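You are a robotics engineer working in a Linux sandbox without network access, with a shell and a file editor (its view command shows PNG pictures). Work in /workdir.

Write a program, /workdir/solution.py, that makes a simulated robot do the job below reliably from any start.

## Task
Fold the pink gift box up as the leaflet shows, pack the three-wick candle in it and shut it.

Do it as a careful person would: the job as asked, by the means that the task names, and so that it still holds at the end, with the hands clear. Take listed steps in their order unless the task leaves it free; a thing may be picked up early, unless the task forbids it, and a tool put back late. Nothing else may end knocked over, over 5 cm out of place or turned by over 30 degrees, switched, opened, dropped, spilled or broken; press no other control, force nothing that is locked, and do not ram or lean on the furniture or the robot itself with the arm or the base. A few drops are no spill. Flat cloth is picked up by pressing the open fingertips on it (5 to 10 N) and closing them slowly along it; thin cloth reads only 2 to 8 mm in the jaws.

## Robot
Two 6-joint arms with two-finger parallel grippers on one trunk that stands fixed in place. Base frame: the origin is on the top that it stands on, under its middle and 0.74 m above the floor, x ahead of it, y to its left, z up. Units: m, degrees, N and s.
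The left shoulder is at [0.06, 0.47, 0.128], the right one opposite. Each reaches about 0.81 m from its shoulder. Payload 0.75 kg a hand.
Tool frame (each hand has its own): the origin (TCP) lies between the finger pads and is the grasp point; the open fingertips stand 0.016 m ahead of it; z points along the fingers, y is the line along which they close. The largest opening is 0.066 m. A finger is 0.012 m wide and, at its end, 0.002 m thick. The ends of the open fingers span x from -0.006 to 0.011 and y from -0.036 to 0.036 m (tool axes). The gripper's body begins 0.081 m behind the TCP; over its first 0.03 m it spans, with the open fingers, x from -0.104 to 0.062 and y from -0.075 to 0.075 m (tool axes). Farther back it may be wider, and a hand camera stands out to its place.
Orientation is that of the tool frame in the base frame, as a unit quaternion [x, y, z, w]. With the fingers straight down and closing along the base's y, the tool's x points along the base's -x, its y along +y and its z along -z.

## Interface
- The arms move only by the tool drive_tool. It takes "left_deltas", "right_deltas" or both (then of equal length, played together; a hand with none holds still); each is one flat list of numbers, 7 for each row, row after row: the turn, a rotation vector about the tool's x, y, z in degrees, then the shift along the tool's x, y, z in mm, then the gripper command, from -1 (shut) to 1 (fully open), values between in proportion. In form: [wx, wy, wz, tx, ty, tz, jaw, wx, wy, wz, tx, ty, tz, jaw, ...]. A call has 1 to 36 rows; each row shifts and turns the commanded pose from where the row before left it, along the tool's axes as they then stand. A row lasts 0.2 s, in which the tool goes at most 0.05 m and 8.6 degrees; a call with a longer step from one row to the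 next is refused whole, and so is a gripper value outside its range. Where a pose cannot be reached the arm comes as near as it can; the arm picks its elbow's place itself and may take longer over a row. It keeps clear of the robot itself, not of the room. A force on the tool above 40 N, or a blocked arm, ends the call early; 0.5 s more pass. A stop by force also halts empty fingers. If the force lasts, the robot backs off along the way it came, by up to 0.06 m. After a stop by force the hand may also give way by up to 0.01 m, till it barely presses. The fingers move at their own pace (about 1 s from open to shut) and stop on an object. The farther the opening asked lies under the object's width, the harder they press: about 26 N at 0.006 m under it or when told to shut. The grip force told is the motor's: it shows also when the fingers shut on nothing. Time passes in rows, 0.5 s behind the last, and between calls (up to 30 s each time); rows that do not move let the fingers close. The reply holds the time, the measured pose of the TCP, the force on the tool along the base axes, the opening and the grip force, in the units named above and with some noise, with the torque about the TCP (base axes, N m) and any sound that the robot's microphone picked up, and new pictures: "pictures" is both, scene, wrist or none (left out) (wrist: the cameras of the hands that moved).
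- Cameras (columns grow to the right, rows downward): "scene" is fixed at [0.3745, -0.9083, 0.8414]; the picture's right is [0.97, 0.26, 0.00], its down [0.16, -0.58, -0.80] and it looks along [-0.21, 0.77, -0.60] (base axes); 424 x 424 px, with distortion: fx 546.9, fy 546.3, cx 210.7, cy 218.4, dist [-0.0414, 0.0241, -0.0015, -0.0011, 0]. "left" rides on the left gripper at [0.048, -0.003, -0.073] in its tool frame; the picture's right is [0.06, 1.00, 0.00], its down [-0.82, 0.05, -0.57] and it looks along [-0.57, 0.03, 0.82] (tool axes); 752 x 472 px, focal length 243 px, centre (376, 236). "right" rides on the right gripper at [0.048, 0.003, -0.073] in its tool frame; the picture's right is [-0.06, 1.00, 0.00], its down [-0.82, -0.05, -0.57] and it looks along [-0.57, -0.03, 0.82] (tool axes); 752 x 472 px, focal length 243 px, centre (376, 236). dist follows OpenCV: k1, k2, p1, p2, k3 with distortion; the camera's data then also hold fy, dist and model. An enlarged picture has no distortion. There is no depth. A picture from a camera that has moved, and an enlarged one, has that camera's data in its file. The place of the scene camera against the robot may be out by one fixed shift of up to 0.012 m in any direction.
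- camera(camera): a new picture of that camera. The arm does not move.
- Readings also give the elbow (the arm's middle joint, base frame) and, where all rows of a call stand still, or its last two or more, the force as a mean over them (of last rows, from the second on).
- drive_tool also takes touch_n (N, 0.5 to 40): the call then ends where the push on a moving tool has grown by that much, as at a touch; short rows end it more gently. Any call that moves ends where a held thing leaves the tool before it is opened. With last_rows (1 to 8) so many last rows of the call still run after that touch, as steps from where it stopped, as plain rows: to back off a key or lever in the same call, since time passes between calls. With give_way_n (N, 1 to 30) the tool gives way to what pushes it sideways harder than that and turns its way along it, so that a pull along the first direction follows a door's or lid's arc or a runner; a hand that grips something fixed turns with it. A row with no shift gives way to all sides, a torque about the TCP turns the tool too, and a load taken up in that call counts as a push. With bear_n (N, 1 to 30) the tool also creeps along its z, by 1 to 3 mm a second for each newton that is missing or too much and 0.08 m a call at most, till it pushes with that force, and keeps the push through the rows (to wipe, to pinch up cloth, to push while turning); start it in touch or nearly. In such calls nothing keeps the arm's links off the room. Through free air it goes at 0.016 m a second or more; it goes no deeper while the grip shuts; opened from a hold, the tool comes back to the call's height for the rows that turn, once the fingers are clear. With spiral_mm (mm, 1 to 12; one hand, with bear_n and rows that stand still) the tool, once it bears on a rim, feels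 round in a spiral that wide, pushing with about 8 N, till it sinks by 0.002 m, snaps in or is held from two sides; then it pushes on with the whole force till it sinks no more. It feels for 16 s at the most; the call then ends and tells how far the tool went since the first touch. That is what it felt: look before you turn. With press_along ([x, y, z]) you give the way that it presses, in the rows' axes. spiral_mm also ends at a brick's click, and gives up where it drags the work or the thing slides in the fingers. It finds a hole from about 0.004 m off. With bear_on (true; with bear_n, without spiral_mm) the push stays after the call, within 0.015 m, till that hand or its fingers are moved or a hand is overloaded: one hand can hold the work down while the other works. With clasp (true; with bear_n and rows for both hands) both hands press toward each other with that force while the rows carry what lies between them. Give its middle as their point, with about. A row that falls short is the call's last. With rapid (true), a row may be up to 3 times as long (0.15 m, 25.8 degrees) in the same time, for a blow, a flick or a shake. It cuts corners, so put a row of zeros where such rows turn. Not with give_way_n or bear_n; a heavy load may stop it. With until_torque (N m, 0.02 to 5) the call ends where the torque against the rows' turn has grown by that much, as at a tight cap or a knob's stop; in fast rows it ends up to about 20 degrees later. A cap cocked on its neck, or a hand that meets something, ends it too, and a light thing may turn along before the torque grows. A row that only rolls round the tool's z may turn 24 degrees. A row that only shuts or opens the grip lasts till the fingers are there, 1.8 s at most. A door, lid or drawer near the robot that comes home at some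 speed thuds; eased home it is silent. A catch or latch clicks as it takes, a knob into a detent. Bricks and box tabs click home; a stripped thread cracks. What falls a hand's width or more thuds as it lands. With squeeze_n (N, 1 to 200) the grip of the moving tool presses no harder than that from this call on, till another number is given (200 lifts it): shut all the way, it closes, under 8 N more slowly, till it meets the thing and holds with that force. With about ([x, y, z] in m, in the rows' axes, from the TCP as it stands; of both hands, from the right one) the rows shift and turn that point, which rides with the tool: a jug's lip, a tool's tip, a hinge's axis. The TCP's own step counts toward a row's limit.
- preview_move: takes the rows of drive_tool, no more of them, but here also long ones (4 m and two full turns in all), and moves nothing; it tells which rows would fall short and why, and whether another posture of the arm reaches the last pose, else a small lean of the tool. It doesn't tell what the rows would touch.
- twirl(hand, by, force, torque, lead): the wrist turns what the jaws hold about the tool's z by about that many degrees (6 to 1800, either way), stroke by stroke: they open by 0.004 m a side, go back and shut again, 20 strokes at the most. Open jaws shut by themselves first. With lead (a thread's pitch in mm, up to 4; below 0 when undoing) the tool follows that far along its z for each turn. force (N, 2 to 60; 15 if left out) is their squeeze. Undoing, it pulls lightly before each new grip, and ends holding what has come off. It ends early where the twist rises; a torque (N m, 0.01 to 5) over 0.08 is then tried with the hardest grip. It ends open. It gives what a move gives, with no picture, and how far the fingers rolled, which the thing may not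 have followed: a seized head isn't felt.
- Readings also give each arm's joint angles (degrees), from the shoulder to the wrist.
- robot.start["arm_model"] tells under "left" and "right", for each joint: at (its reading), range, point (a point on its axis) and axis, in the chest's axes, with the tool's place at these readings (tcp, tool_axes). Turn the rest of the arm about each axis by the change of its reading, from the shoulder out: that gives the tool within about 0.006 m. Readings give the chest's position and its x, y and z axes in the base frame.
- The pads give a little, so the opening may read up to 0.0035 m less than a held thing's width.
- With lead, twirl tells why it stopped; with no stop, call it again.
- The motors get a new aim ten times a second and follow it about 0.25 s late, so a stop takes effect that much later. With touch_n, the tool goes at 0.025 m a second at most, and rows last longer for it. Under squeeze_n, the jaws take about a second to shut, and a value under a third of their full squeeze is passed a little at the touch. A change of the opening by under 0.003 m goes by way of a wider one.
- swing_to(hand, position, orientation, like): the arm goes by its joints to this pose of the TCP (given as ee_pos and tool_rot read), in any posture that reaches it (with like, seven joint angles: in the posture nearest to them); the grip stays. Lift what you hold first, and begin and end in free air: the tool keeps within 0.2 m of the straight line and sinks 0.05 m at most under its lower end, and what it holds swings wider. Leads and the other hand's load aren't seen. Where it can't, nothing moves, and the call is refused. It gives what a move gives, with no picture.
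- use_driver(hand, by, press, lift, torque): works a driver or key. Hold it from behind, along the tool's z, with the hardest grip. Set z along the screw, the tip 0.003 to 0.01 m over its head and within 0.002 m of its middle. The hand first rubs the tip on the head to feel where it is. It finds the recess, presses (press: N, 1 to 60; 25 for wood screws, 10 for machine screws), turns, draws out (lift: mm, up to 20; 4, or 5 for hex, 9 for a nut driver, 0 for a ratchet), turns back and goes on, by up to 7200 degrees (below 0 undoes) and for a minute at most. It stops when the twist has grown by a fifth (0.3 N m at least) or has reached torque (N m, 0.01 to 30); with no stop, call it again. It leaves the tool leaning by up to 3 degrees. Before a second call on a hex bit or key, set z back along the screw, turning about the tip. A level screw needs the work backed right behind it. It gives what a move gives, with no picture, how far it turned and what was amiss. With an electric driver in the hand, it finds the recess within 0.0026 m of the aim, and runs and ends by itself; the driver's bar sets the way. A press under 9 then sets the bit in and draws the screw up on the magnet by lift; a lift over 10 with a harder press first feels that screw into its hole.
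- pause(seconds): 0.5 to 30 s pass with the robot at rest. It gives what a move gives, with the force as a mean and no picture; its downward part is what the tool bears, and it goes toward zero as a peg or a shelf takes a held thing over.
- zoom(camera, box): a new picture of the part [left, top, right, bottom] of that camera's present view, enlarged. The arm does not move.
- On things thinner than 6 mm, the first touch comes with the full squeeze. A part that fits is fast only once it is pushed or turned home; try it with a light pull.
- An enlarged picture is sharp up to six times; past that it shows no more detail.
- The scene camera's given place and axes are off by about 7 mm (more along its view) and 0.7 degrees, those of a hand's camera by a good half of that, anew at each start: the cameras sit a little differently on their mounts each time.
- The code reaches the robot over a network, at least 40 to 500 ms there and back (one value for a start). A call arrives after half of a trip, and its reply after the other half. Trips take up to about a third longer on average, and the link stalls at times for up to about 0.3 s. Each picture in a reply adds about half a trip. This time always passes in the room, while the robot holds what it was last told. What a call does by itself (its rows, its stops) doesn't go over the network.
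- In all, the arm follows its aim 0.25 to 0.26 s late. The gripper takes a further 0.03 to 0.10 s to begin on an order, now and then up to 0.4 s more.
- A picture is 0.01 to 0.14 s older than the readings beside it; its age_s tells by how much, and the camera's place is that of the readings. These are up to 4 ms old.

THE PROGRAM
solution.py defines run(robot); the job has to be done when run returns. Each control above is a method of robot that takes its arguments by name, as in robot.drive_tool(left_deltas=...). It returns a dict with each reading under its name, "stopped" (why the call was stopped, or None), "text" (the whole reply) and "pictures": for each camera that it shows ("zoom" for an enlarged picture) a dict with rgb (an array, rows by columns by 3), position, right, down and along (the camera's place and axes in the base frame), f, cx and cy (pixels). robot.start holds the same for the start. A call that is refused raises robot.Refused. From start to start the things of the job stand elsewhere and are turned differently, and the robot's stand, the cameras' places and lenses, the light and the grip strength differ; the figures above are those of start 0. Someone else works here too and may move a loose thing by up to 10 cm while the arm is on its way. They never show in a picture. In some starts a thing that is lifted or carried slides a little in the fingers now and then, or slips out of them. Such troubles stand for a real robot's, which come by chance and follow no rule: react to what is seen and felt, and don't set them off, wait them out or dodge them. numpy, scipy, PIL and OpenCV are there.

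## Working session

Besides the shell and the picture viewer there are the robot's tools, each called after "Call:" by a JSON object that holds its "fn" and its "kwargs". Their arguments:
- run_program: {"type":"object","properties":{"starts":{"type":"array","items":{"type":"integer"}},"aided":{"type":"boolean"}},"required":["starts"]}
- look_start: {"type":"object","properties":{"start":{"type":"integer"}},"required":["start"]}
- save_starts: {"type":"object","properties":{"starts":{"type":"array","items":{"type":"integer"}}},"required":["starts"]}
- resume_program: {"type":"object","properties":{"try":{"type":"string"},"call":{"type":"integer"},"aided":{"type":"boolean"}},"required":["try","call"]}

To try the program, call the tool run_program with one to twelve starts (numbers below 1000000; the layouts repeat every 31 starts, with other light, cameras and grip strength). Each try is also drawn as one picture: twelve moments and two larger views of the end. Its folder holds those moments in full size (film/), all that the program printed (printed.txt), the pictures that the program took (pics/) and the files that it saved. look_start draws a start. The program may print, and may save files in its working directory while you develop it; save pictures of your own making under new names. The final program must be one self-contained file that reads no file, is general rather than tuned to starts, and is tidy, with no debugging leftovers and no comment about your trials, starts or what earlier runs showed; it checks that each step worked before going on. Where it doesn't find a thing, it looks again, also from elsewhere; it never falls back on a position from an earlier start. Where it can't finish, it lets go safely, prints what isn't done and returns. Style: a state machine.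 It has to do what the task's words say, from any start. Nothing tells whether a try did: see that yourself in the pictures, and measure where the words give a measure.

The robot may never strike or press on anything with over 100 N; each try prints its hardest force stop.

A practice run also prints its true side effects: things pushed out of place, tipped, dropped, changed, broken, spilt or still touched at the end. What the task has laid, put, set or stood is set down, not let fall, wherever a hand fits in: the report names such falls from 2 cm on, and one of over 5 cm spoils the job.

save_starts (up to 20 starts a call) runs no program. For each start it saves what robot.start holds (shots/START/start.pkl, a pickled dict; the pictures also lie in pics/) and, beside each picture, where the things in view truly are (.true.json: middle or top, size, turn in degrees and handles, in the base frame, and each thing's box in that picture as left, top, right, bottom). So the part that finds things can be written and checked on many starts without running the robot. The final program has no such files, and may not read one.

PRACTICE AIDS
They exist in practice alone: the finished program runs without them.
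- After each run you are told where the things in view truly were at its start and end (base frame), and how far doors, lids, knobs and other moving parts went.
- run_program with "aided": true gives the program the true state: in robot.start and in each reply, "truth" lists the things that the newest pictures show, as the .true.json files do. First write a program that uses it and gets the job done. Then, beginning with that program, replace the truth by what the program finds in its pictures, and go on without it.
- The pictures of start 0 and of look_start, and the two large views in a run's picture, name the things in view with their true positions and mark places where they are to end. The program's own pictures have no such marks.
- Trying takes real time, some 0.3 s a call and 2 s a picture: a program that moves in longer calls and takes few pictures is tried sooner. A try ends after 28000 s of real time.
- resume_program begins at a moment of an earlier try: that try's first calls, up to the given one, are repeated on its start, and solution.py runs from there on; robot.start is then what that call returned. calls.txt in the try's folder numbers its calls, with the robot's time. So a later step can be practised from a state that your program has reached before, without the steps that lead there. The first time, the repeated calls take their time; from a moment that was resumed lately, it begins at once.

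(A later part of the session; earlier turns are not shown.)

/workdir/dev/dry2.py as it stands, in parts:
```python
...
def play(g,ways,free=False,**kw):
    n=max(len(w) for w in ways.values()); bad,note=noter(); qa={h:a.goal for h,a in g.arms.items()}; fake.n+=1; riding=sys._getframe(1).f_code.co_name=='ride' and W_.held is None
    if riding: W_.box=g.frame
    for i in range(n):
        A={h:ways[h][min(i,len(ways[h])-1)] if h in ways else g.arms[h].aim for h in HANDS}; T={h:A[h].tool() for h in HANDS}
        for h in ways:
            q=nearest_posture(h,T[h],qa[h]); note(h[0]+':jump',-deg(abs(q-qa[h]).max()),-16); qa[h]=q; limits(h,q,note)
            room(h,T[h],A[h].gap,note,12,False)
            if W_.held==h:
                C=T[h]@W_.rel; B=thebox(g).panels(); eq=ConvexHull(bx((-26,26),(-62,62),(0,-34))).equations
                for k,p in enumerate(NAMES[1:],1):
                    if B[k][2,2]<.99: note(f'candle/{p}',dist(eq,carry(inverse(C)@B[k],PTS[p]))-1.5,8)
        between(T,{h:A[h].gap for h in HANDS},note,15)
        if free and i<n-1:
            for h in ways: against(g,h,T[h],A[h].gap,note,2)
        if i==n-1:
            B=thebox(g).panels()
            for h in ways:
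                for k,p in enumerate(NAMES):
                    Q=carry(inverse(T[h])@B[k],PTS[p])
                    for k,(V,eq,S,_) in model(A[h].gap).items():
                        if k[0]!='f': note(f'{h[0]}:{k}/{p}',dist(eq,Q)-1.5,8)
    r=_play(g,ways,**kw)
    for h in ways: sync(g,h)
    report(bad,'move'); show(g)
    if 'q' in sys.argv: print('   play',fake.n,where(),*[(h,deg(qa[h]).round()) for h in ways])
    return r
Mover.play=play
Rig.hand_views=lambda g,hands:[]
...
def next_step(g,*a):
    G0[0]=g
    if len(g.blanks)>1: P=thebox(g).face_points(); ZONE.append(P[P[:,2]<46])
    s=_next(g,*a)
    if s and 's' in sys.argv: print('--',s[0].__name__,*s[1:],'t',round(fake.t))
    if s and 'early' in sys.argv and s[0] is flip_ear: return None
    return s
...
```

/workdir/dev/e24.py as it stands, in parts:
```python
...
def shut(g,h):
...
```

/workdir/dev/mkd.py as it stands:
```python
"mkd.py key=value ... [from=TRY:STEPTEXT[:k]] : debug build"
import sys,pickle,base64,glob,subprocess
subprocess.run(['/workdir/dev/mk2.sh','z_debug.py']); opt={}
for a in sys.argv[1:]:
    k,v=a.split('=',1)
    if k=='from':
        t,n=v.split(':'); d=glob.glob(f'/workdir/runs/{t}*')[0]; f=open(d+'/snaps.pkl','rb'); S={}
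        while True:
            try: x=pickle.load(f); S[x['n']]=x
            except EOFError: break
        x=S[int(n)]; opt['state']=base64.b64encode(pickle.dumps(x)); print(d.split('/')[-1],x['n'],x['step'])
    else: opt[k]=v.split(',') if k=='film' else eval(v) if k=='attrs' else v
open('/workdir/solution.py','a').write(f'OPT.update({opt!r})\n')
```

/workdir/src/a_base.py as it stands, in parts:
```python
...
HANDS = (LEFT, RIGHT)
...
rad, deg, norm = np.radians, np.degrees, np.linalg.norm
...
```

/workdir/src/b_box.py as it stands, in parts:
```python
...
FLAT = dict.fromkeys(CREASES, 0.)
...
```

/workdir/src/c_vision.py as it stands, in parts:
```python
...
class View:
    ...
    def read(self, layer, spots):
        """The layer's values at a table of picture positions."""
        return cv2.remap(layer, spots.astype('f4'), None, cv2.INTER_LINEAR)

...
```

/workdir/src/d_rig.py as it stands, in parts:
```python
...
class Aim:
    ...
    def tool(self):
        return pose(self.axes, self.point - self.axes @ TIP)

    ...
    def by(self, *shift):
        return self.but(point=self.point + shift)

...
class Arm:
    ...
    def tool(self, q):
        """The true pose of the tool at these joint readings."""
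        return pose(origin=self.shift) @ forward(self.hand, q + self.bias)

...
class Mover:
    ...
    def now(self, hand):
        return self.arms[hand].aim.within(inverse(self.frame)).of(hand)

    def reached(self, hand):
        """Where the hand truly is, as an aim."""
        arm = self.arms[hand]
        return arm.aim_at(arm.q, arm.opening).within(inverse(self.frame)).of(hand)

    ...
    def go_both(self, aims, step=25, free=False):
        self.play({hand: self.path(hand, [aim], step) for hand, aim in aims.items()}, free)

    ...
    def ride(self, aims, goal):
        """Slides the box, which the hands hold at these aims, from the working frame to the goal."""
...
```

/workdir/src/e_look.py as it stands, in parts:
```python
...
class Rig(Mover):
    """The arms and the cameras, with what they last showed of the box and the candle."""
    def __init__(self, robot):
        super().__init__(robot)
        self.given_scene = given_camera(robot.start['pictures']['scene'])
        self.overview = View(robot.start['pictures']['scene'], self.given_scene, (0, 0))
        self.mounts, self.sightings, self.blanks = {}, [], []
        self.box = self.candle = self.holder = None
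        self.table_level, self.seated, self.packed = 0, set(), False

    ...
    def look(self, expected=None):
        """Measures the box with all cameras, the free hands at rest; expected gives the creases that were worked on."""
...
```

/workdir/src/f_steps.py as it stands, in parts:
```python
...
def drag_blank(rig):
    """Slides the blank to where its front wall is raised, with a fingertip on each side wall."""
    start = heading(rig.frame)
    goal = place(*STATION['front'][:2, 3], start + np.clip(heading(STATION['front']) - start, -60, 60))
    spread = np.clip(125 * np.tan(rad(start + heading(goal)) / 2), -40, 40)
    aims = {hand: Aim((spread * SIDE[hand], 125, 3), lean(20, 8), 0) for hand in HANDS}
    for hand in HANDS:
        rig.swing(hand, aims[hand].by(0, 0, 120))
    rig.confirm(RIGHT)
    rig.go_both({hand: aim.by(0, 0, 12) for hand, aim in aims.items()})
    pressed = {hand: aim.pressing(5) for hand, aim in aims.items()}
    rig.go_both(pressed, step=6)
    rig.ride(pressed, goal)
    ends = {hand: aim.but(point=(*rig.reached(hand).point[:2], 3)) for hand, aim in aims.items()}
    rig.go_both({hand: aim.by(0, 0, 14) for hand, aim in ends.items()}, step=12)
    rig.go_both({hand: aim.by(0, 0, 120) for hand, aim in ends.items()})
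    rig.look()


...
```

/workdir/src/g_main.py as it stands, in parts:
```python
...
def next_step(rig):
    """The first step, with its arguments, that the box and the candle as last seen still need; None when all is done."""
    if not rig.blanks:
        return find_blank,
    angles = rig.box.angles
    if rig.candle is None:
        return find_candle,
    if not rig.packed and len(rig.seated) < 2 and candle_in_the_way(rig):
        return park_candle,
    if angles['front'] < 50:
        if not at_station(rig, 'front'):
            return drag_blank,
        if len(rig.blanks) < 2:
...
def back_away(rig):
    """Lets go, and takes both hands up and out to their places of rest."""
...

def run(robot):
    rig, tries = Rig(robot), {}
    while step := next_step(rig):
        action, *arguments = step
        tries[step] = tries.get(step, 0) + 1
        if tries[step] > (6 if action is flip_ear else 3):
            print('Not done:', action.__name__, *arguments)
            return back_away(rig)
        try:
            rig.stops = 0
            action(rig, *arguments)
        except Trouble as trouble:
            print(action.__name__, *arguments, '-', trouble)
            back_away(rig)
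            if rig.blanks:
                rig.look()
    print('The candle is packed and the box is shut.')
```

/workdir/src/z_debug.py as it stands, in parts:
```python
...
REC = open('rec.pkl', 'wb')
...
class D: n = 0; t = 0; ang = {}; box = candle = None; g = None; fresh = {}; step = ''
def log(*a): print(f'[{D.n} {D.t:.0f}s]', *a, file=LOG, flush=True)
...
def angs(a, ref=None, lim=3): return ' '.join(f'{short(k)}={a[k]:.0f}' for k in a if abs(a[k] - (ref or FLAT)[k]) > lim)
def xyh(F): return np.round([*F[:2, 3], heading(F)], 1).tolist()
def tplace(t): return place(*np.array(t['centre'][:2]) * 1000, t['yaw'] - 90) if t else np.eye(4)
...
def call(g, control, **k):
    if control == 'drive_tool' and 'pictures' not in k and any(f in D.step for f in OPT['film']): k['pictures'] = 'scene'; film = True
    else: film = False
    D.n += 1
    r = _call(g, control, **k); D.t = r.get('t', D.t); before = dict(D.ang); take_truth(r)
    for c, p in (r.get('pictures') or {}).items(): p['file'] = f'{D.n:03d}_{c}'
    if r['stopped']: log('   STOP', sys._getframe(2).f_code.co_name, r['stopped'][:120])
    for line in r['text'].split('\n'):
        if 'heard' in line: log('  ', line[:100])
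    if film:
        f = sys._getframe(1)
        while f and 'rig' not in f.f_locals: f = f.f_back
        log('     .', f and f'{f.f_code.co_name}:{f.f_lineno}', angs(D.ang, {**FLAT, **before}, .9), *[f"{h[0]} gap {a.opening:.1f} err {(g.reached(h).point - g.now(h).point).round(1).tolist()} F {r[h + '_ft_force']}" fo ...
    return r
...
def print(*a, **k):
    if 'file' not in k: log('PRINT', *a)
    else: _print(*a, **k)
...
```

Call:
{"fn": "run_program", "kwargs": {"starts": [29,5], "aided": true}}

```text
start 29: the program ran to its end; ended at 127 s after 62 calls; force stops 0; side effects: none; picture: runs/064_start29/film.png
truly, at the start (base frame, m): pink gift box middle [0.222, -0.014, 0.002], turned 89.0 degrees; three-wick candle middle [0.108, 0.269, 0.017], turned 28.0 degrees; pink gift box inside top [0.218, -0.014, 0.003], turned 89.0 degrees; pink gift box left front ear middle [0.3, -0.123, 0.002], turned to -0.0 degrees (shut 90.0, open 0.0); pink gift box front wall middle [0.302, -0.014, 0.002], turned to 0.0 degrees (shut 90.0, open 0.0); pink gift box left outer wall middle [0.22, -0.129, 0.002], turned to -0.0 degrees (shut 90.0, open 0.0); pink gift box left wall top middle [0.22, -0.158, 0.002], turned to 0.0 degrees (shut 90.0, open 0.0); pink gift box right front ear middle [0.302, 0.094, 0.002], turned to -0.0 degrees (shut 90.0, open 0.0); pink gift box left inner wall middle [0.22, -0.188, 0.002], turned to 0.0 degrees (shut 90.0, open 0.0); pink gift box left back ear middle [0.141, -0.121, 0.002], turned to 0.0 degrees (shut 90.0, open 0.0); pink gift box right outer wall middle [0.223, 0.101, 0.002], turned to -0.0 degrees (shut 90.0, open 0.0); pink gift box back wall middle [0.141, -0.013, 0.002], turned to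 -0.0 degrees (shut 90.0, open 0.0); pink gift box right inner wall middle [0.223, 0.161, 0.002], turned to 0.0 degrees (shut 90.0, open 0.0); pink gift box right wall top middle [0.223, 0.131, 0.002], turned to 0.0 degrees (shut 90.0, open 0.0); pink gift box right back ear middle [0.143, 0.096, 0.002], turned to 0.0 degrees (shut 90.0, open 0.0); pink gift box left lid wing middle [0.06, -0.108, 0.002], turned to 0.0 degrees (shut 90.0, open 0.0)
truly, at the end (base frame, m): pink gift box middle [0.19, -0.01, 0.002], turned 95.0 degrees; three-wick candle middle [0.041, 0.255, 0.017], turned 29.0 degrees; pink gift box inside top [0.186, -0.011, 0.003], turned 95.0 degrees; pink gift box left inner wall middle [0.206, -0.184, 0.002], turned to -0.0 degrees (shut 90.0, open 0.0); pink gift box left wall top middle [0.203, -0.154, 0.002], turned to 0.6 degrees (shut 90.0, open 0.0); pink gift box left outer wall middle [0.2, -0.125, 0.002], turned to 0.0 degrees (shut 90.0, open 0.0); pink gift box left front ear middle [0.278, -0.111, 0.002], turned to 0.1 degrees (shut 90.0, open 0.0); pink gift box right inner wall middle [0.173, 0.163, 0.002], turned to -0.0 degrees (shut 90.0, open 0.0); pink gift box right front ear middle [0.258, 0.105, 0.002], turned to 0.0 degrees (shut 90.0, open 0.0); pink gift box right wall top middle [0.176, 0.134, 0.002], turned to 0.7 degrees (shut 90.0, open 0.0); pink gift box right outer wall middle [0.179, 0.104, 0.002], turned to -0.0 degrees (shut 90.0, open 0.0); pink gift box left back ear middle [0.121, -0.126, 0.002], turned to 0.1 degrees (shut 90.0, open 0.0); pink gift box right back ear middle [0.101, 0.09, 0.002], turned to 0.0 degrees (shut 90.0, open 0.0); pink gift box front wall middle [0.269, -0.003, 0.002], turned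 to 0.1 degrees (shut 90.0, open 0.0); pink gift box left lid wing middle [0.039, -0.121, 0.002], turned to 0.0 degrees (shut 90.0, open 0.0); pink gift box back wall middle [0.109, -0.018, 0.002], turned to 0.0 degrees (shut 90.0, open 0.0)
truly, parts that move: pink gift box left front ear turns from 90 (shut) to 0 (open) degrees: -0 at the start, -0 to 0.1 on the way, 0.1 at the end; pink gift box front wall turns from 90 (shut) to 0 (open) degrees: 0 at the start, 0 to 0.1 on the way, 0.1 at the end; pink gift box left outer wall turns from 90 (shut) to 0 (open) degrees: -0 at the start, -0.1 to -0 on the way, 0 at the end; pink gift box left wall top turns from 90 (shut) to 0 (open) degrees: 0 at the start, 0 to 0.6 on the way, 0.6 at the end; pink gift box right front ear turns from 90 (shut) to 0 (open) degrees: -0 at the start, -0 to -0 on the way, 0 at the end; pink gift box left inner wall turns from 90 (shut) to 0 (open) degrees: 0 at the start, 0 to 0 on the way, -0 at the end; pink gift box left back ear turns from 90 (shut) to 0 (open) degrees: 0 at the start, 0 to 0.1 on the way, 0.1 at the end; pink gift box right outer wall turns from 90 (shut) to 0 (open) degrees: -0 at the start, -0.1 to -0 on the way, -0 at the end

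start 5: the program ran to its end; ended at 143 s after 78 calls; force stops 0; side effects: none; picture: runs/064_start5/film.png
truly, at the start (base frame, m): pink gift box middle [0.183, 0.041, 0.002], turned 54.0 degrees; three-wick candle middle [0.11, 0.261, 0.019], turned -103.0 degrees; pink gift box inside top [0.18, 0.043, 0.003], turned 54.0 degrees; pink gift box right inner wall middle [0.286, 0.182, 0.002], turned to -0.0 degrees (shut 90.0, open 0.0); pink gift box right wall top middle [0.268, 0.158, 0.002], turned to -0.0 degrees (shut 90.0, open 0.0); pink gift box right back ear middle [0.183, 0.175, 0.002], turned to 0.0 degrees (shut 90.0, open 0.0)
truly, at the end (base frame, m): pink gift box middle [0.169, -0.013, 0.002], turned 91.0 degrees; three-wick candle middle [0.026, 0.247, 0.017], turned -151.0 degrees; pink gift box inside top [0.165, -0.013, 0.003], turned 91.0 degrees; pink gift box left inner wall middle [0.173, -0.187, 0.002], turned to -0.0 degrees (shut 90.0, open 0.0); pink gift box left wall top middle [0.172, -0.158, 0.002], turned to 0.7 degrees (shut 90.0, open 0.0); pink gift box left front ear middle [0.251, -0.12, 0.002], turned to 0.1 degrees (shut 90.0, open 0.0); pink gift box right inner wall middle [0.166, 0.161, 0.002], turned to -0.0 degrees (shut 90.0, open 0.0); pink gift box left outer wall middle [0.172, -0.128, 0.002], turned to -0.0 degrees (shut 90.0, open 0.0); pink gift box right front ear middle [0.246, 0.097, 0.002], turned to 0.3 degrees (shut 90.0, open 0.0); pink gift box right wall top middle [0.166, 0.132, 0.002], turned to 1.0 degrees (shut 90.0, open 0.0); pink gift box right outer wall middle [0.167, 0.102, 0.002], turned to -0.0 degrees (shut 90.0, open 0.0); pink gift box left back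 ear middle [0.092, -0.123, 0.002], turned to 0.1 degrees (shut 90.0, open 0.0); pink gift box right back ear middle [0.088, 0.094, 0.002], turned to 0.1 degrees (shut 90.0, open 0.0); pink gift box front wall middle [0.249, -0.011, 0.002], turned to 0.3 degrees (shut 90.0, open 0.0); pink gift box back wall middle [0.089, -0.015, 0.002], turned to 0.0 degrees (shut 90.0, open 0.0); pink gift box left lid wing middle [0.011, -0.112, 0.002], turned to 0.0 degrees (shut 90.0, open 0.0)
truly, parts that move: pink gift box right inner wall turns from 90 (shut) to 0 (open) degrees: -0 at the start, -0 to -0 on the way, -0 at the end; pink gift box right wall top turns from 90 (shut) to 0 (open) degrees: -0 at the start, -0 to 1 on the way, 1 at the end; pink gift box right back ear turns from 90 (shut) to 0 (open) degrees: 0 at the start, 0 to 0.1 on the way, 0.1 at the end; pink gift box right outer wall turns from 90 (shut) to 0 (open) degrees: 0 at the start, -0.1 to 0 on the way, -0 at the end; pink gift box right front ear turns from 90 (shut) to 0 (open) degrees: 0 at the start, 0 to 0.3 on the way, 0.3 at the end; pink gift box right lid wing turns from 90 (shut) to 0 (open) degrees: -0.1 at the start, -0.2 to 0.1 on the way, 0.1 at the end; pink gift box back wall turns from 90 (shut) to 0 (open) degrees: -0 at the start, -0 to -0 on the way, 0 at the end; pink gift box lid turns from 90 (shut) to 0 (open) degrees: -0 at the start, -0.1 to -0 on the way, -0.1 at the end
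```

```bash
cd /workdir; cat runs/064_start29/log.txt runs/064_start5/log.txt | sed 's/  */ /g' | grep -v "^ true *| off *$"
```

```text
[0 0s] start [222.0, -14.0, -1.0] candle [108.0, 269.0, -62.0] scene [ 699. 1234. 1003.]
[0 0s] == find_blank
[17 35s] calib 11 [1 1 1 1 1 1 1 1 1 1 1] [214.8, -14.0, 0.1] true [222.0, -14.0, -1.0] l [ 0.8 0.3 -0.7 -1.6 4. -0.8] [ 0.5 1.4 -2.8] r [ 1. -0.3 0.2 -0.1 -0.2 -1.5] [-0.3 -1.3 -2.5]
[17 35s] == find_candle
[21 45s] candle got [96.2, 264.6, -61.4] 31 true ([108.0, 269.0, -62.0], 0.017, 0)
[21 45s] == drag_blank
[24 53s] track 1 prior [214.8, -14.0, 0.1] got [214.6, -13.7, 0.1] true [222.0, -14.0, -1.0] cpu 0.1 
[33 68s] track 3 prior [172.0, -10.0, 8.0] got [183.3, -10.5, 6.0] true [190.0, -10.0, 5.0] cpu 0.2 
[33 68s] == park_candle
[36 77s] candle got [95.5, 264.9, -60.7] 27 true ([108.0, 269.0, -62.0], 0.017, 0)
[46 92s] candle got [29.9, 251.1, -59.7] 32 true ([41.0, 255.0, -61.0], 0.017, 0)
[49 97s] track 3 prior [183.3, -10.5, 6.0] got [183.3, -10.6, 6.0] true [190.0, -10.0, 5.0] cpu 0.5 
[49 97s] == survey_again
[62 124s] calib 22 [1 1 1 1 1 1 1 1 1 1 1 1 1 1 1 1 1 1 1 1 1 1] [182.5, -10.7, 6.0] true [190.0, -10.0, 5.0] l [ 0.8 0.1 -0.6 -1.6 4. -0.7] [ 0.5 1.1 -3. ] r [ 1. -0.4 0.2 -0.1 -0.2 -1.5] [-0.4 -1. -2.2]
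[62 124s] == flip_ear front
[62 124s] PRINT The candle is packed and the box is shut.
[62 124s] finished 
[0 0s] start [183.0, 41.0, -36.0] candle [110.0, 261.0, 167.0] scene [672. 591. 673.]
[0 0s] == find_blank
[17 31s] calib 9 [1 1 1 1 1 1 1 1 1] [188.1, 45.0, -35.6] true [183.0, 41.0, -36.0] l [-1.4 0.4 -0.2 4.9 -1.1 -0.6] [ 0. -1. -2.4] r [ 0. 0.1 -0.8 1.9 -1.8 -3.6] [ 0.1 1. -2.6]
[17 31s] == find_candle
[21 40s] candle got [111.5, 263.3, -13.8] 33 true ([110.0, 261.0, 167.0], 0.019, 2)
[21 40s] == park_candle
[24 49s] candle got [113.7, 257.8, -12.5] 27 true ([110.0, 261.0, 167.0], 0.019, 2)
[34 64s] candle got [190.6, 342.6, 10.5] 33 true ([188.0, 338.0, -170.0], 0.017, 0)
[37 68s] track 3 prior [188.1, 45.0, -35.6] got [188.6, 45.2, -35.6] true [183.0, 41.0, -36.0] cpu 0.3 
[37 68s] == drag_blank
[40 74s] track 1 prior [188.6, 45.2, -35.6] got [187.3, 44.8, -35.7] true [183.0, 41.0, -36.0] cpu 0.1 
[49 89s] track 3 prior [172.0, -10.0, 8.0] got [174.7, -7.7, 1.4] true [169.0, -13.0, 1.0] cpu 0.6 
[49 89s] == park_candle
[52 96s] candle got [193.1, 339.5, 10.5] 27 true ([188.0, 338.0, -170.0], 0.017, 0)
[62 113s] candle got [27.4, 250.5, -60.3] 32 true ([26.0, 247.0, 119.0], 0.017, 0)
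[65 116s] track 3 prior [174.7, -7.7, 1.4] got [174.7, -7.6, 1.4] true [169.0, -13.0, 1.0] cpu 0.4 
[65 116s] == survey_again
[78 140s] calib 20 [1 1 1 1 1 1 1 1 1 1 1 1 1 1 1 1 1 1 1 1] [175.7, -9.1, 1.3] true [169.0, -13.0, 1.0] l [-1.3 0.4 -0.2 4.9 -1.2 -0.4] [ 0. -1.6 -2.4] r [-0.2 -0.1 -0.5 1.9 -1.9 -3.9] [ 0.1 1.6 -2.7]
[78 140s] == flip_ear front
[78 140s] PRINT The candle is packed and the box is shut.
[78 140s] finished 
```

```bash
cd /workdir; python3 - <<'EOF'
p='src/f_steps.py'; s=open(p).read()
s=s.replace("""    rig.ride(pressed, goal)
""","""    rig.ride(pressed, goal)
    rig.go_both({hand: aim.by(*(aim.point - rig.reached(hand).point)[:2], 0) for hand, aim in pressed.items()}, step=6)
""")
open(p,'w').write(s)
p='src/g_main.py'; s=open(p).read()
s=s.replace("""    if not rig.blanks:
        return find_blank,
""","""    if rig.upset:
        return recover,
    if not rig.blanks:
        return find_blank,
""")
s=s[:s.index("def run(robot)")]+'''def recover(rig):
    back_away(rig)
    if rig.blanks:
        rig.look()
    rig.upset = False


def run(robot):
    rig, tries = Rig(robot), {}
    while step := next_step(rig):
        action, *arguments = step
        tries[step] = tries.get(step, 0) + 1
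        if tries[step] > {flip_ear: 6, recover: 12}.get(action, 3):
            print('Not done:', action.__name__, *arguments)
            return back_away(rig)
        try:
            rig.stops = 0
            action(rig, *arguments)
        except Trouble as trouble:
            print(action.__name__, *arguments, '-', trouble)
            rig.upset = True
    print('The candle is packed and the box is shut.')
'''
open(p,'w').write(s)
p='src/e_look.py'; s=open(p).read()
s=s.replace("self.table_level, self.seated, self.packed = 0, set(), False","self.table_level, self.seated, self.packed, self.upset = 0, set(), False, False")
open(p,'w').write(s)
p='src/z_debug.py'; s=open(p).read()
a=s.index("    if film:\n"); b=s.index("    return r\nMover.call")
s=s[:a]+'''    if control in ('drive_tool', 'swing_to'):
        f = sys._getframe(1)
        while f and ('rig' not in f.f_locals or f.f_code.co_name[0] == '<'): f = f.f_back
        at = f and f'{f.f_code.co_name}:{f.f_lineno}'; moved = [h for h in HANDS if h + '_deltas' in k or k.get('hand') == h]
        pickle.dump(dict(kind='move', n=D.n, at=at, ang=dict(D.ang), tbox=D.box, tcandle=D.candle, frame=g.box and g.box.frame, hands={h: (a.tool(a.q), a.opening) for h, a in g.arms.items()}), REC)
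        if control == 'drive_tool':
            box = xyh(tplace(D.box)); shifted = norm(np.subtract(box, getattr(D, 'lastbox', box))) > 1.9; D.lastbox = box
            log('     .', at, angs(D.ang, {**FLAT, **before}, 1.4), f'box{box}' if shifted else '', *[f"| {h[0]} g{g.arms[h].opening:.0f} e{(g.reached(h).point - g.now(h).point).round().astype(int).tolist()} F{np.round(r[h + '_ft_force']).astype(int).tolist()}".replace(', ', ',') for h in moved])
'''+s[b:]
open(p,'w').write(s)
EOF
dev/mk2.sh; python3 dev/dry2.py 11 early; python3 dev/mkd.py truth=1
```

```text
The candle is packed and the box is shut.
calls 38 time 103
```

Call:
{"fn": "run_program", "kwargs": {"starts": [29,0,7,8,11,13], "aided": true}}

```text
start 29: the program ran to its end; ended at 654 s after 284 calls; force stops 2, the hardest at 49 N; side effects: none; picture: runs/065_start29/film.png
truly, at the start (base frame, m): pink gift box middle [0.222, -0.014, 0.002], turned 89.0 degrees; three-wick candle middle [0.108, 0.269, 0.017], turned 28.0 degrees; pink gift box inside top [0.218, -0.014, 0.003], turned 89.0 degrees; pink gift box left front ear middle [0.3, -0.123, 0.002], turned to -0.0 degrees (shut 90.0, open 0.0); pink gift box front wall middle [0.302, -0.014, 0.002], turned to 0.0 degrees (shut 90.0, open 0.0); pink gift box left outer wall middle [0.22, -0.129, 0.002], turned to -0.0 degrees (shut 90.0, open 0.0); pink gift box left wall top middle [0.22, -0.158, 0.002], turned to 0.0 degrees (shut 90.0, open 0.0); pink gift box right front ear middle [0.302, 0.094, 0.002], turned to -0.0 degrees (shut 90.0, open 0.0); pink gift box left inner wall middle [0.22, -0.188, 0.002], turned to 0.0 degrees (shut 90.0, open 0.0); pink gift box left back ear middle [0.141,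 -0.121, 0.002], turned to 0.0 degrees (shut 90.0, open 0.0); pink gift box right outer wall middle [0.223, 0.101, 0.002], turned to -0.0 degrees (shut 90.0, open 0.0); pink gift box back wall middle [0.141, -0.013, 0.002], turned to -0.0 degrees (shut 90.0, open 0.0); pink gift box right inner wall middle [0.223, 0.161, 0.002], turned to 0.0 degrees (shut 90.0, open 0.0); pink gift box right wall top middle [0.223, 0.131, 0.002], turned to 0.0 degrees (shut 90.0, open 0.0); pink gift box right back ear middle [0.143, 0.096, 0.002], turned to 0.0 degrees (shut 90.0, open 0.0); pink gift box left lid wing middle [0.06, -0.108, 0.002], turned to 0.0 degrees (shut 90.0, open 0.0)
truly, at the end (base frame, m): pink gift box middle [0.22, 0.001, 0.002], turned 91.0 degrees; three-wick candle middle [0.041, 0.254, 0.017], turned 29.0 degrees; pink gift box inside top [0.216, 0.001, 0.003], turned 91.0 degrees; pink gift box right inner wall middle [0.216, 0.141, 0.068], turned to 1.3 degrees (shut 90.0, open 0.0); pink gift box right wall top middle [0.216, 0.129, 0.041], turned to 20.9 degrees (shut 90.0, open 0.0); pink gift box left wall top middle [0.222, -0.121, 0.046], turned to 46.1 degrees (shut 90.0, open 0.0); pink gift box left lid wing middle [0.165, -0.096, 0.108], turned to 12.6 degrees (shut 90.0, open 0.0); pink gift box left inner wall middle [0.222, -0.096, 0.058], turned to 63.2 degrees (shut 90.0, open 0.0); pink gift box right lid wing middle [0.156, 0.095, 0.108], turned to 0.1 degrees (shut 90.0, open 0.0); pink gift box right front ear middle [0.256, 0.088, 0.033], turned to 86.9 degrees (shut 90.0, open 0.0); pink gift box right outer wall middle [0.217, 0.108, 0.02], turned to 43.2 degrees (shut 90.0, open 0.0); pink gift box left outer wall middle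 [0.222, -0.105, 0.022], turned to 50.7 degrees (shut 90.0, open 0.0); pink gift box left front ear middle [0.261, -0.085, 0.033], turned to 85.4 degrees (shut 90.0, open 0.0); pink gift box left back ear middle [0.189, -0.088, 0.028], turned to 83.2 degrees (shut 90.0, open 0.0); pink gift box right back ear middle [0.185, 0.088, 0.028], turned to 81.5 degrees (shut 90.0, open 0.0); pink gift box tuck flap middle [0.154, -0.001, 0.182], turned to -0.0 degrees (shut 90.0, open 0.0)
truly, parts that move: pink gift box left front ear turns from 90 (shut) to 0 (open) degrees: -0 at the start, -26.4 to 165.9 on the way, 85.4 at the end; pink gift box front wall turns from 90 (shut) to 0 (open) degrees: 0 at the start, 0 to 137.6 on the way, 72.7 at the end; pink gift box left outer wall turns from 90 (shut) to 0 (open) degrees: -0 at the start, -0.1 to 90.5 on the way, 50.7 at the end; pink gift box left wall top turns from 90 (shut) to 0 (open) degrees: 0 at the start, 0 to 87 on the way, 46.1 at the end; pink gift box right front ear turns from 90 (shut) to 0 (open) degrees: -0 at the start, -1.9 to 168.6 on the way, 86.9 at the end; pink gift box left inner wall turns from 90 (shut) to 0 (open) degrees: 0 at the start, 0 to 109.7 on the way, 63.2 at the end; pink gift box left back ear turns from 90 (shut) to 0 (open) degrees: 0 at the start, -40.8 to 153.5 on the way, 83.2 at the end; pink gift box right outer wall turns from 90 (shut) to 0 (open) degrees: -0 at the start, -0.4 to 90.5 on the way, 43.2 at the end

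start 0: the program ran to its end; ended at 903 s after 392 calls; force stops 4, the hardest at 62 N; side effects: none; picture: runs/065_start0/film.png
truly, at the start (base frame, m): pink gift box middle [0.174, -0.029, 0.002], turned 104.0 degrees; three-wick candle middle [0.165, 0.278, 0.017], turned 38.0 degrees; pink gift box inside top [0.17, -0.03, 0.003], turned 104.0 degrees; pink gift box left front ear middle [0.276, -0.116, 0.002], turned to -0.0 degrees (shut 90.0, open 0.0); pink gift box front wall middle [0.251, -0.01, 0.002], turned to 0.0 degrees (shut 90.0, open 0.0); pink gift box left outer wall middle [0.201, -0.141, 0.002], turned to -0.0 degrees (shut 90.0, open 0.0); pink gift box left wall top middle [0.208, -0.17, 0.002], turned to 0.0 degrees (shut 90.0, open 0.0); pink gift box left inner wall middle [0.215, -0.199, 0.002], turned to 0.0 degrees (shut 90.0, open 0.0); pink gift box right front ear middle [0.225, 0.095, 0.002], turned to -0.0 degrees (shut 90.0, open 0.0); pink gift box left back ear middle [0.122, -0.154, 0.002], turned to 0.0 degrees (shut 90.0, open 0.0); pink gift box right outer wall middle [0.146, 0.082, 0.002], turned to -0.0 degrees (shut 90.0, open 0.0); pink gift box back wall middle [0.095, -0.049, 0.002], turned to -0.0 degrees (shut 90.0, open 0.0); pink gift box right wall top middle [0.139, 0.111, 0.002], turned to 0.0 degrees (shut 90.0, open 0.0); pink gift box right inner wall middle [0.132, 0.14, 0.002], turned to 0.0 degrees (shut 90.0, open 0.0); pink gift box left lid wing middle [0.041, -0.161, 0.002], turned to 0.0 degrees (shut 90.0, open 0.0); pink gift box lid middle [0.019, -0.067, 0.002], turned to -0.0 degrees (shut 90.0, open 0.0)
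truly, at the end (base frame, m): pink gift box middle [0.236, 0.01, 0.001], turned 105.0 degrees; three-wick candle middle [0.227, 0.009, 0.02], turned 105.0 degrees; pink gift box right lid wing middle [0.219, 0.081, 0.068], turned to 103.2 degrees (shut 90.0, open 0.0); pink gift box right wall top middle [0.214, 0.092, 0.055], turned to 88.6 degrees (shut 90.0, open 0.0); pink gift box left lid wing middle [0.258, -0.065, 0.067], turned to 87.7 degrees (shut 90.0, open 0.0); pink gift box left wall top middle [0.258, -0.073, 0.055], turned to 86.1 degrees (shut 90.0, open 0.0); pink gift box right outer wall middle [0.213, 0.095, 0.028], turned to 89.5 degrees (shut 90.0, open 0.0); pink gift box left outer wall middle [0.258, -0.076, 0.028], turned to 89.5 degrees (shut 90.0, open 0.0); pink gift box left inner wall middle [0.257, -0.069, 0.029], turned to 93.1 degrees (shut 90.0, open 0.0); pink gift box tuck flap middle [0.274, 0.02, 0.134], turned to -47.8 degrees (shut 90.0, open 0.0); pink gift box lid middle [0.227, 0.008, 0.083], turned to 55.9 degrees (shut 90.0, open 0.0); pink gift box front wall middle [0.288, 0.024, 0.028], turned to 89.7 degrees (shut 90.0, open 0.0); pink gift box back wall middle [0.184, -0.004, 0.028], turned to 91.4 degrees (shut 90.0, open 0.0)
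truly, parts that move: pink gift box left front ear turns from 90 (shut) to 0 (open) degrees: -0 at the start, -26 to 165.1 on the way, 89.5 at the end; pink gift box front wall turns from 90 (shut) to 0 (open) degrees: 0 at the start, 0 to 137.3 on the way, 89.7 at the end; pink gift box left outer wall turns from 90 (shut) to 0 (open) degrees: -0 at the start, -0.1 to 90.5 on the way, 89.5 at the end; pink gift box left wall top turns from 90 (shut) to 0 (open) degrees: 0 at the start, 0 to 94.4 on the way, 86.1 at the end; pink gift box left inner wall turns from 90 (shut) to 0 (open) degrees: 0 at the start, 0 to 109.2 on the way, 93.1 at the end; pink gift box right front ear turns from 90 (shut) to 0 (open) degrees: -0 at the start, -1.7 to 165.4 on the way, 89.5 at the end; pink gift box left back ear turns from 90 (shut) to 0 (open) degrees: 0 at the start, -45.5 to 160.7 on the way, 89.5 at the end; pink gift box right outer wall turns from 90 (shut) to 0 (open) degrees: -0 at the start, -0.1 to 90.5 on the way, 89.5 at the end

start 7: the program ran to its end; ended at 761 s after 304 calls; force stops 0; side effects: none; picture: runs/065_start7/film.png
truly, at the start (base frame, m): pink gift box middle [0.163, -0.07, 0.002], turned 112.0 degrees; three-wick candle middle [0.039, 0.225, 0.017], turned -162.0 degrees; pink gift box inside top [0.159, -0.071, 0.003], turned 112.0 degrees; pink gift box left front ear middle [0.277, -0.141, 0.002], turned to -0.0 degrees (shut 90.0, open 0.0); pink gift box front wall middle [0.237, -0.04, 0.002], turned to 0.0 degrees (shut 90.0, open 0.0); pink gift box right front ear middle [0.195, 0.06, 0.002], turned to -0.0 degrees (shut 90.0, open 0.0); pink gift box left outer wall middle [0.206, -0.176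, 0.002], turned to -0.0 degrees (shut 90.0, open 0.0); pink gift box left wall top middle [0.217, -0.204, 0.002], turned to 0.0 degrees (shut 90.0, open 0.0); pink gift box left inner wall middle [0.228, -0.231, 0.002], turned to 0.0 degrees (shut 90.0, open 0.0); pink gift box right outer wall middle [0.119, 0.037, 0.002], turned to -0.0 degrees (shut 90.0, open 0.0); pink gift box left back ear middle [0.13, -0.2, 0.002], turned to 0.0 degrees (shut 90.0, open 0.0); pink gift box right wall top middle [0.108, 0.064, 0.002], turned to 0.0 degrees (shut 90.0, open 0.0); pink gift box right inner wall middle [0.097, 0.092, 0.002], turned to 0.0 degrees (shut 90.0, open 0.0); pink gift box back wall middle [0.088, -0.1, 0.002], turned to -0.0 degrees (shut 90.0, open 0.0); pink gift box left lid wing middle [0.05, -0.219, 0.002], turned to 0.0 degrees (shut 90.0, open 0.0); pink gift box lid middle [0.015, -0.13, 0.002], turned to -0.0 degrees (shut 90.0, open 0.0)
truly, at the end (base frame, m): pink gift box middle [0.218, -0.01, 0.002], turned 90.0 degrees; three-wick candle middle [0.032, 0.249, 0.017], turned -150.0 degrees; pink gift box inside top [0.214, -0.01, 0.003], turned 90.0 degrees; pink gift box left lid wing middle [0.162, -0.105, 0.108], turned to 13.7 degrees (shut 90.0, open 0.0); pink gift box left wall top middle [0.218, -0.095, 0.055], turned to 80.4 degrees (shut 90.0, open 0.0); pink gift box right lid wing middle [0.159, 0.087, 0.108], turned to 0.2 degrees (shut 90.0, open 0.0); pink gift box left outer wall middle [0.218, -0.098, 0.028], turned to 89.5 degrees (shut 90.0, open 0.0); pink gift box right wall top middle [0.219, 0.075, 0.055], turned to 90.2 degrees (shut 90.0, open 0.0); pink gift box left inner wall middle [0.218, -0.091, 0.03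], turned to 98.7 degrees (shut 90.0, open 0.0); pink gift box left back ear middle [0.186, -0.095, 0.028], turned to 89.4 degrees (shut 90.0, open 0.0); pink gift box right outer wall middle [0.219, 0.079, 0.028], turned to 89.4 degrees (shut 90.0, open 0.0); pink gift box right front ear middle [0.25, 0.075, 0.027], turned to 89.5 degrees (shut 90.0, open 0.0); pink gift box right inner wall middle [0.219, 0.071, 0.029], turned to 89.1 degrees (shut 90.0, open 0.0); pink gift box right back ear middle [0.187, 0.075, 0.028], turned to 89.4 degrees (shut 90.0, open 0.0); pink gift box tuck flap middle [0.154, -0.009, 0.182], turned to -0.0 degrees (shut 90.0, open 0.0); pink gift box lid middle [0.158, -0.01, 0.107], turned to 0.8 degrees (shut 90.0, open 0.0)
truly, parts that move: pink gift box left front ear turns from 90 (shut) to 0 (open) degrees: -0 at the start, -26.1 to 161.5 on the way, 89.5 at the end; pink gift box front wall turns from 90 (shut) to 0 (open) degrees: 0 at the start, -0.1 to 136.8 on the way, 89.7 at the end; pink gift box right front ear turns from 90 (shut) to 0 (open) degrees: -0 at the start, -1.4 to 166.3 on the way, 89.5 at the end; pink gift box left outer wall turns from 90 (shut) to 0 (open) degrees: -0 at the start, -0.1 to 90.5 on the way, 89.5 at the end; pink gift box left wall top turns from 90 (shut) to 0 (open) degrees: 0 at the start, 0 to 95.8 on the way, 80.4 at the end; pink gift box left inner wall turns from 90 (shut) to 0 (open) degrees: 0 at the start, 0 to 106.3 on the way, 98.7 at the end; pink gift box right outer wall turns from 90 (shut) to 0 (open) degrees: -0 at the start, -0.3 to 90.5 on the way, 89.4 at the end; pink gift box left back ear turns from 90 (shut) to 0 (open) degrees: 0 at the start, -49.6 to 154.5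 on the way, 89.4 at the end

start 8: the program ran to its end; ended at 800 s after 388 calls; force stops 0; side effects: none; picture: runs/065_start8/film.png
truly, at the start (base frame, m): pink gift box middle [0.149, 0.124, 0.002], turned 59.0 degrees; three-wick candle middle [0.173, 0.327, 0.019], turned 158.0 degrees; pink gift box inside top [0.145, 0.126, 0.003], turned 59.0 degrees; pink gift box right inner wall middle [0.238, 0.274, 0.002], turned to 0.0 degrees (shut 90.0, open 0.0); pink gift box right wall top middle [0.223, 0.249, 0.002], turned to -0.0 degrees (shut 90.0, open 0.0); pink gift box right outer wall middle [0.208, 0.223, 0.002], turned to -0.0 degrees (shut 90.0, open 0.0); pink gift box right front ear middle [0.272, 0.177, 0.002], turned to -0.0 degrees (shut 90.0, open 0.0); pink gift box right back ear middle [0.136, 0.258, 0.002], turned to 0.0 degrees (shut 90.0, open 0.0); pink gift box right lid wing middle [0.06, 0.289, 0.002], turned to 0.0 degrees (shut 90.0, open 0.0)
truly, at the end (base frame, m): pink gift box middle [0.216, -0.007, 0.002], turned 90.0 degrees; three-wick candle middle [0.221, 0.427, 0.017], turned 92.0 degrees; pink gift box inside top [0.212, -0.007, 0.003], turned 90.0 degrees; pink gift box left lid wing middle [0.158, -0.103, 0.108], turned to 12.1 degrees (shut 90.0, open 0.0); pink gift box right lid wing middle [0.154, 0.089, 0.108], turned to 0.1 degrees (shut 90.0, open 0.0); pink gift box left wall top middle [0.216, -0.092, 0.055], turned to 89.8 degrees (shut 90.0, open 0.0); pink gift box right wall top middle [0.216, 0.078, 0.055], turned to 89.7 degrees (shut 90.0, open 0.0); pink gift box left outer wall middle [0.216, -0.095, 0.028], turned to 89.4 degrees (shut 90.0, open 0.0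); pink gift box left front ear middle [0.247, -0.092, 0.027], turned to 89.5 degrees (shut 90.0, open 0.0); pink gift box left inner wall middle [0.216, -0.088, 0.029], turned to 89.5 degrees (shut 90.0, open 0.0); pink gift box right outer wall middle [0.216, 0.082, 0.028], turned to 89.4 degrees (shut 90.0, open 0.0); pink gift box right front ear middle [0.247, 0.078, 0.027], turned to 89.5 degrees (shut 90.0, open 0.0); pink gift box left back ear middle [0.183, -0.092, 0.029], turned to 89.4 degrees (shut 90.0, open 0.0); pink gift box right inner wall middle [0.216, 0.074, 0.029], turned to 89.5 degrees (shut 90.0, open 0.0); pink gift box right back ear middle [0.184, 0.078, 0.029], turned to 89.4 degrees (shut 90.0, open 0.0); pink gift box tuck flap middle [0.149, -0.007, 0.182], turned to 0.0 degrees (shut 90.0, open 0.0)
truly, parts that move: pink gift box right inner wall turns from 90 (shut) to 0 (open) degrees: 0 at the start, 0 to 104 on the way, 89.5 at the end; pink gift box right wall top turns from 90 (shut) to 0 (open) degrees: -0 at the start, -0 to 94.3 on the way, 89.7 at the end; pink gift box right outer wall turns from 90 (shut) to 0 (open) degrees: -0 at the start, -0.7 to 90.5 on the way, 89.4 at the end; pink gift box right front ear turns from 90 (shut) to 0 (open) degrees: -0 at the start, -2.3 to 166.4 on the way, 89.5 at the end; pink gift box right back ear turns from 90 (shut) to 0 (open) degrees: 0 at the start, -40.1 to 153.6 on the way, 89.4 at the end; pink gift box right lid wing turns from 90 (shut) to 0 (open) degrees: 0 at the start, 0 to 0.1 on the way, 0.1 at the end; pink gift box front wall turns from 90 (shut) to 0 (open) degrees: -0 at the start, -0 to 137.6 on the way, 89.6 at the end; pink gift box back wall turns from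 90 (shut) to 0 (open) degrees: 0 at the start, 0 to 151 on the way, 85.2 at the end

start 11: the program ran to its end; ended at 889 s after 428 calls; force stops 4, the hardest at 55 N; side effects: none; picture: runs/065_start11/film.png
truly, at the start (base frame, m): pink gift box middle [0.198, -0.065, 0.002], turned 121.0 degrees; three-wick candle middle [0.241, 0.304, 0.017], turned 40.0 degrees; pink gift box left front ear middle [0.321, -0.117, 0.002], turned to -0.0 degrees (shut 90.0, open 0.0); pink gift box front wall middle [0.266, -0.024, 0.002], turned to 0.0 degrees (shut 90.0, open 0.0); pink gift box left outer wall middle [0.257, -0.164, 0.002], turned to -0.0 degrees (shut 90.0, open 0.0); pink gift box left wall top middle [0.272, -0.189, 0.002], turned to 0.0 degrees (shut 90.0, open 0.0); pink gift box left inner wall middle [0.287, -0.214, 0.002], turned to 0.0 degrees (shut 90.0, open 0.0); pink gift box left back ear middle [0.185, -0.199, 0.002], turned to 0.0 degrees (shut 90.0, open 0.0); pink gift box right front ear middle [0.21, 0.069, 0.002], turned to -0.0 degrees (shut 90.0, open 0.0); pink gift box back wall middle [0.128, -0.106, 0.002], turned to -0.0 degrees (shut 90.0, open 0.0); pink gift box right outer wall middle [0.139, 0.034, 0.002], turned to -0.0 degrees (shut 90.0, open 0.0); pink gift box left lid wing middle [0.109, -0.23, 0.002], turned to 0.0 degrees (shut 90.0, open 0.0); pink gift box right back ear middle [0.074, -0.013, 0.002], turned to 0.0 degrees (shut 90.0, open 0.0); pink gift box lid middle [0.061, -0.147, 0.002], turned to -0.0 degrees (shut 90.0, open 0.0); pink gift box tuck flap middle [-0.004, -0.186, 0.002], turned to -0.0 degrees (shut 90.0, open 0.0)
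truly, at the end (base frame, m): pink gift box middle [0.221, 0.011, 0.001], turned 87.0 degrees; three-wick candle middle [0.207, 0.017, 0.02], turned -96.0 degrees; pink gift box inside top [0.217, 0.011, 0.003], turned 87.0 degrees; pink gift box right wall top middle [0.226, 0.096, 0.055], turned to 88.1 degrees (shut 90.0, open 0.0); pink gift box right lid wing middle [0.228, 0.084, 0.066], turned to 101.3 degrees (shut 90.0, open 0.0); pink gift box left lid wing middle [0.22, -0.067, 0.066], turned to 87.8 degrees (shut 90.0, open 0.0); pink gift box right outer wall middle [0.226, 0.099, 0.028], turned to 89.5 degrees (shut 90.0, open 0.0); pink gift box left wall top middle [0.217, -0.074, 0.055], turned to 83.9 degrees (shut 90.0, open 0.0); pink gift box right front ear middle [0.256, 0.094, 0.027], turned to 89.5 degrees (shut 90.0, open 0.0); pink gift box right inner wall middle [0.225, 0.092, 0.029], turned to 91.1 degrees (shut 90.0, open 0.0); pink gift box left front ear middle [0.247, -0.076, 0.027], turned to 89.5 degrees (shut 90.0, open 0.0); pink gift box left outer wall middle [0.217, -0.077, 0.028], turned to 89.5 degrees (shut 90.0, open 0.0); pink gift box left inner wall middle [0.217, -0.07, 0.029], turned to 95.3 degrees (shut 90.0, open 0.0); pink gift box tuck flap middle [0.262, 0.009, 0.132], turned to -47.8 degrees (shut 90.0, open 0.0); pink gift box lid middle [0.213, 0.011, 0.082], turned to 57.2 degrees (shut 90.0, open 0.0); pink gift box front wall middle [0.275, 0.008, 0.028], turned to 89.7 degrees (shut 90.0, open 0.0)
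truly, parts that move: pink gift box left front ear turns from 90 (shut) to 0 (open) degrees: -0 at the start, -26.3 to 166.1 on the way, 89.5 at the end; pink gift box front wall turns from 90 (shut) to 0 (open) degrees: 0 at the start, 0 to 137.2 on the way, 89.7 at the end; pink gift box left outer wall turns from 90 (shut) to 0 (open) degrees: -0 at the start, -0.1 to 90.5 on the way, 89.5 at the end; pink gift box left wall top turns from 90 (shut) to 0 (open) degrees: 0 at the start, 0 to 84.7 on the way, 83.9 at the end; pink gift box left inner wall turns from 90 (shut) to 0 (open) degrees: 0 at the start, -0.1 to 109.3 on the way, 95.3 at the end; pink gift box left back ear turns from 90 (shut) to 0 (open) degrees: 0 at the start, -27.5 to 160.8 on the way, 89.5 at the end; pink gift box right front ear turns from 90 (shut) to 0 (open) degrees: -0 at the start, -1.8 to 169.2 on the way, 89.5 at the end; pink gift box back wall turns from 90 (shut) to 0 (open) degrees: -0 at the start, -0 to 146.3 on the way, 91.5 at the end

start 13: the program ran to its end; ended at 611 s after 259 calls; force stops 5, the hardest at 40 N; side effects: none; picture: runs/065_start13/film.png
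truly, at the start (base frame, m): pink gift box middle [0.149, -0.143, 0.002], turned 55.0 degrees; three-wick candle middle [0.079, 0.267, 0.017], turned 147.0 degrees; pink gift box inside top [0.146, -0.141, 0.003], turned 55.0 degrees; pink gift box right inner wall middle [0.249, 0.0, 0.002], turned to 0.0 degrees (shut 90.0, open 0.0); pink gift box right wall top middle [0.232, -0.024, 0.002], turned to 0.0 degrees (shut 90.0, open 0.0); pink gift box right outer wall middle [0.215, -0.049, 0.002], turned to -0.0 degrees (shut 90.0, open 0.0); pink gift box right front ear middle [0.276, -0.1, 0.002], turned to -0.0 degrees (shut 90.0, open 0.0); pink gift box right back ear middle [0.146, -0.009, 0.002], turned to 0.0 degrees (shut 90.0, open 0.0); pink gift box right lid wing middle [0.072, 0.027, 0.002], turned to 0.0 degrees (shut 90.0, open 0.0); pink gift box front wall middle [0.215, -0.189, 0.002], turned to 0.0 degrees (shut 90.0, open 0.0); pink gift box back wall middle [0.083, -0.097, 0.002], turned to -0.0 degrees (shut 90.0, open 0.0); pink gift box lid middle [0.018, -0.053, 0.002], turned to -0.0 degrees (shut 90.0, open 0.0); pink gift box left front ear middle [0.152, -0.278, 0.002], turned to -0.0 degrees (shut 90.0, open 0.0); pink gift box left outer wall middle [0.084, -0.238, 0.002], turned to -0.0 degrees (shut 90.0, open 0.0); pink gift box left back ear middle [0.022, -0.187, 0.002], turned to 0.0 degrees (shut 90.0, open 0.0); pink gift box left lid wing middle [-0.037, -0.131, 0.002], turned to 0.0 degrees (shut 90.0, open 0.0)
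truly, at the end (base frame, m): pink gift box middle [0.214, -0.005, 0.002], turned 90.0 degrees; three-wick candle middle [0.035, 0.25, 0.017], turned 29.0 degrees; pink gift box inside top [0.21, -0.005, 0.003], turned 90.0 degrees; pink gift box left wall top middle [0.215, -0.126, 0.046], turned to 40.8 degrees (shut 90.0, open 0.0); pink gift box left inner wall middle [0.215, -0.103, 0.061], turned to 61.1 degrees (shut 90.0, open 0.0); pink gift box left lid wing middle [0.156, -0.101, 0.108], turned to 12.1 degrees (shut 90.0, open 0.0); pink gift box right lid wing middle [0.151, 0.091, 0.108], turned to 0.2 degrees (shut 90.0, open 0.0); pink gift box right inner wall middle [0.213, 0.17, 0.002], turned to -0.0 degrees (shut 90.0, open 0.0); pink gift box left outer wall middle [0.215, -0.11, 0.022], turned to 51.3 degrees (shut 90.0, open 0.0); pink gift box left front ear middle [0.254, -0.091, 0.033], turned to 84.7 degrees (shut 90.0, open 0.0); pink gift box right wall top middle [0.213, 0.14, 0.002], turned to 0.5 degrees (shut 90.0, open 0.0); pink gift box right front ear middle [0.252, 0.082, 0.033], turned to 86.1 degrees (shut 90.0, open 0.0); pink gift box left back ear middle [0.182, -0.093, 0.029], turned to 82.7 degrees (shut 90.0, open 0.0); pink gift box right outer wall middle [0.213, 0.11, 0.002], turned to 0.1 degrees (shut 90.0, open 0.0); pink gift box right back ear middle [0.18, 0.085, 0.029], turned to 78.5 degrees (shut 90.0, open 0.0); pink gift box tuck flap middle [0.146, -0.005, 0.182], turned to -0.0 degrees (shut 90.0, open 0.0)
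truly, parts that move: pink gift box right inner wall turns from 90 (shut) to 0 (open) degrees: 0 at the start, 0 to 0 on the way, -0 at the end; pink gift box right wall top turns from 90 (shut) to 0 (open) degrees: 0 at the start, 0 to 1 on the way, 0.5 at the end; pink gift box right outer wall turns from 90 (shut) to 0 (open) degrees: -0 at the start, -0.7 to 1 on the way, 0.1 at the end; pink gift box right front ear turns from 90 (shut) to 0 (open) degrees: -0 at the start, -1.9 to 166.4 on the way, 86.1 at the end; pink gift box right back ear turns from 90 (shut) to 0 (open) degrees: 0 at the start, -30.7 to 152.8 on the way, 78.5 at the end; pink gift box right lid wing turns from 90 (shut) to 0 (open) degrees: 0 at the start, 0 to 0.3 on the way, 0.2 at the end; pink gift box front wall turns from 90 (shut) to 0 (open) degrees: 0 at the start, 0 to 137.1 on the way, 83.4 at the end; pink gift box back wall turns from 90 (shut) to 0 (open) degrees: -0 at the start, -0.1 to 148.3 on the way, 85.7 at the end
```

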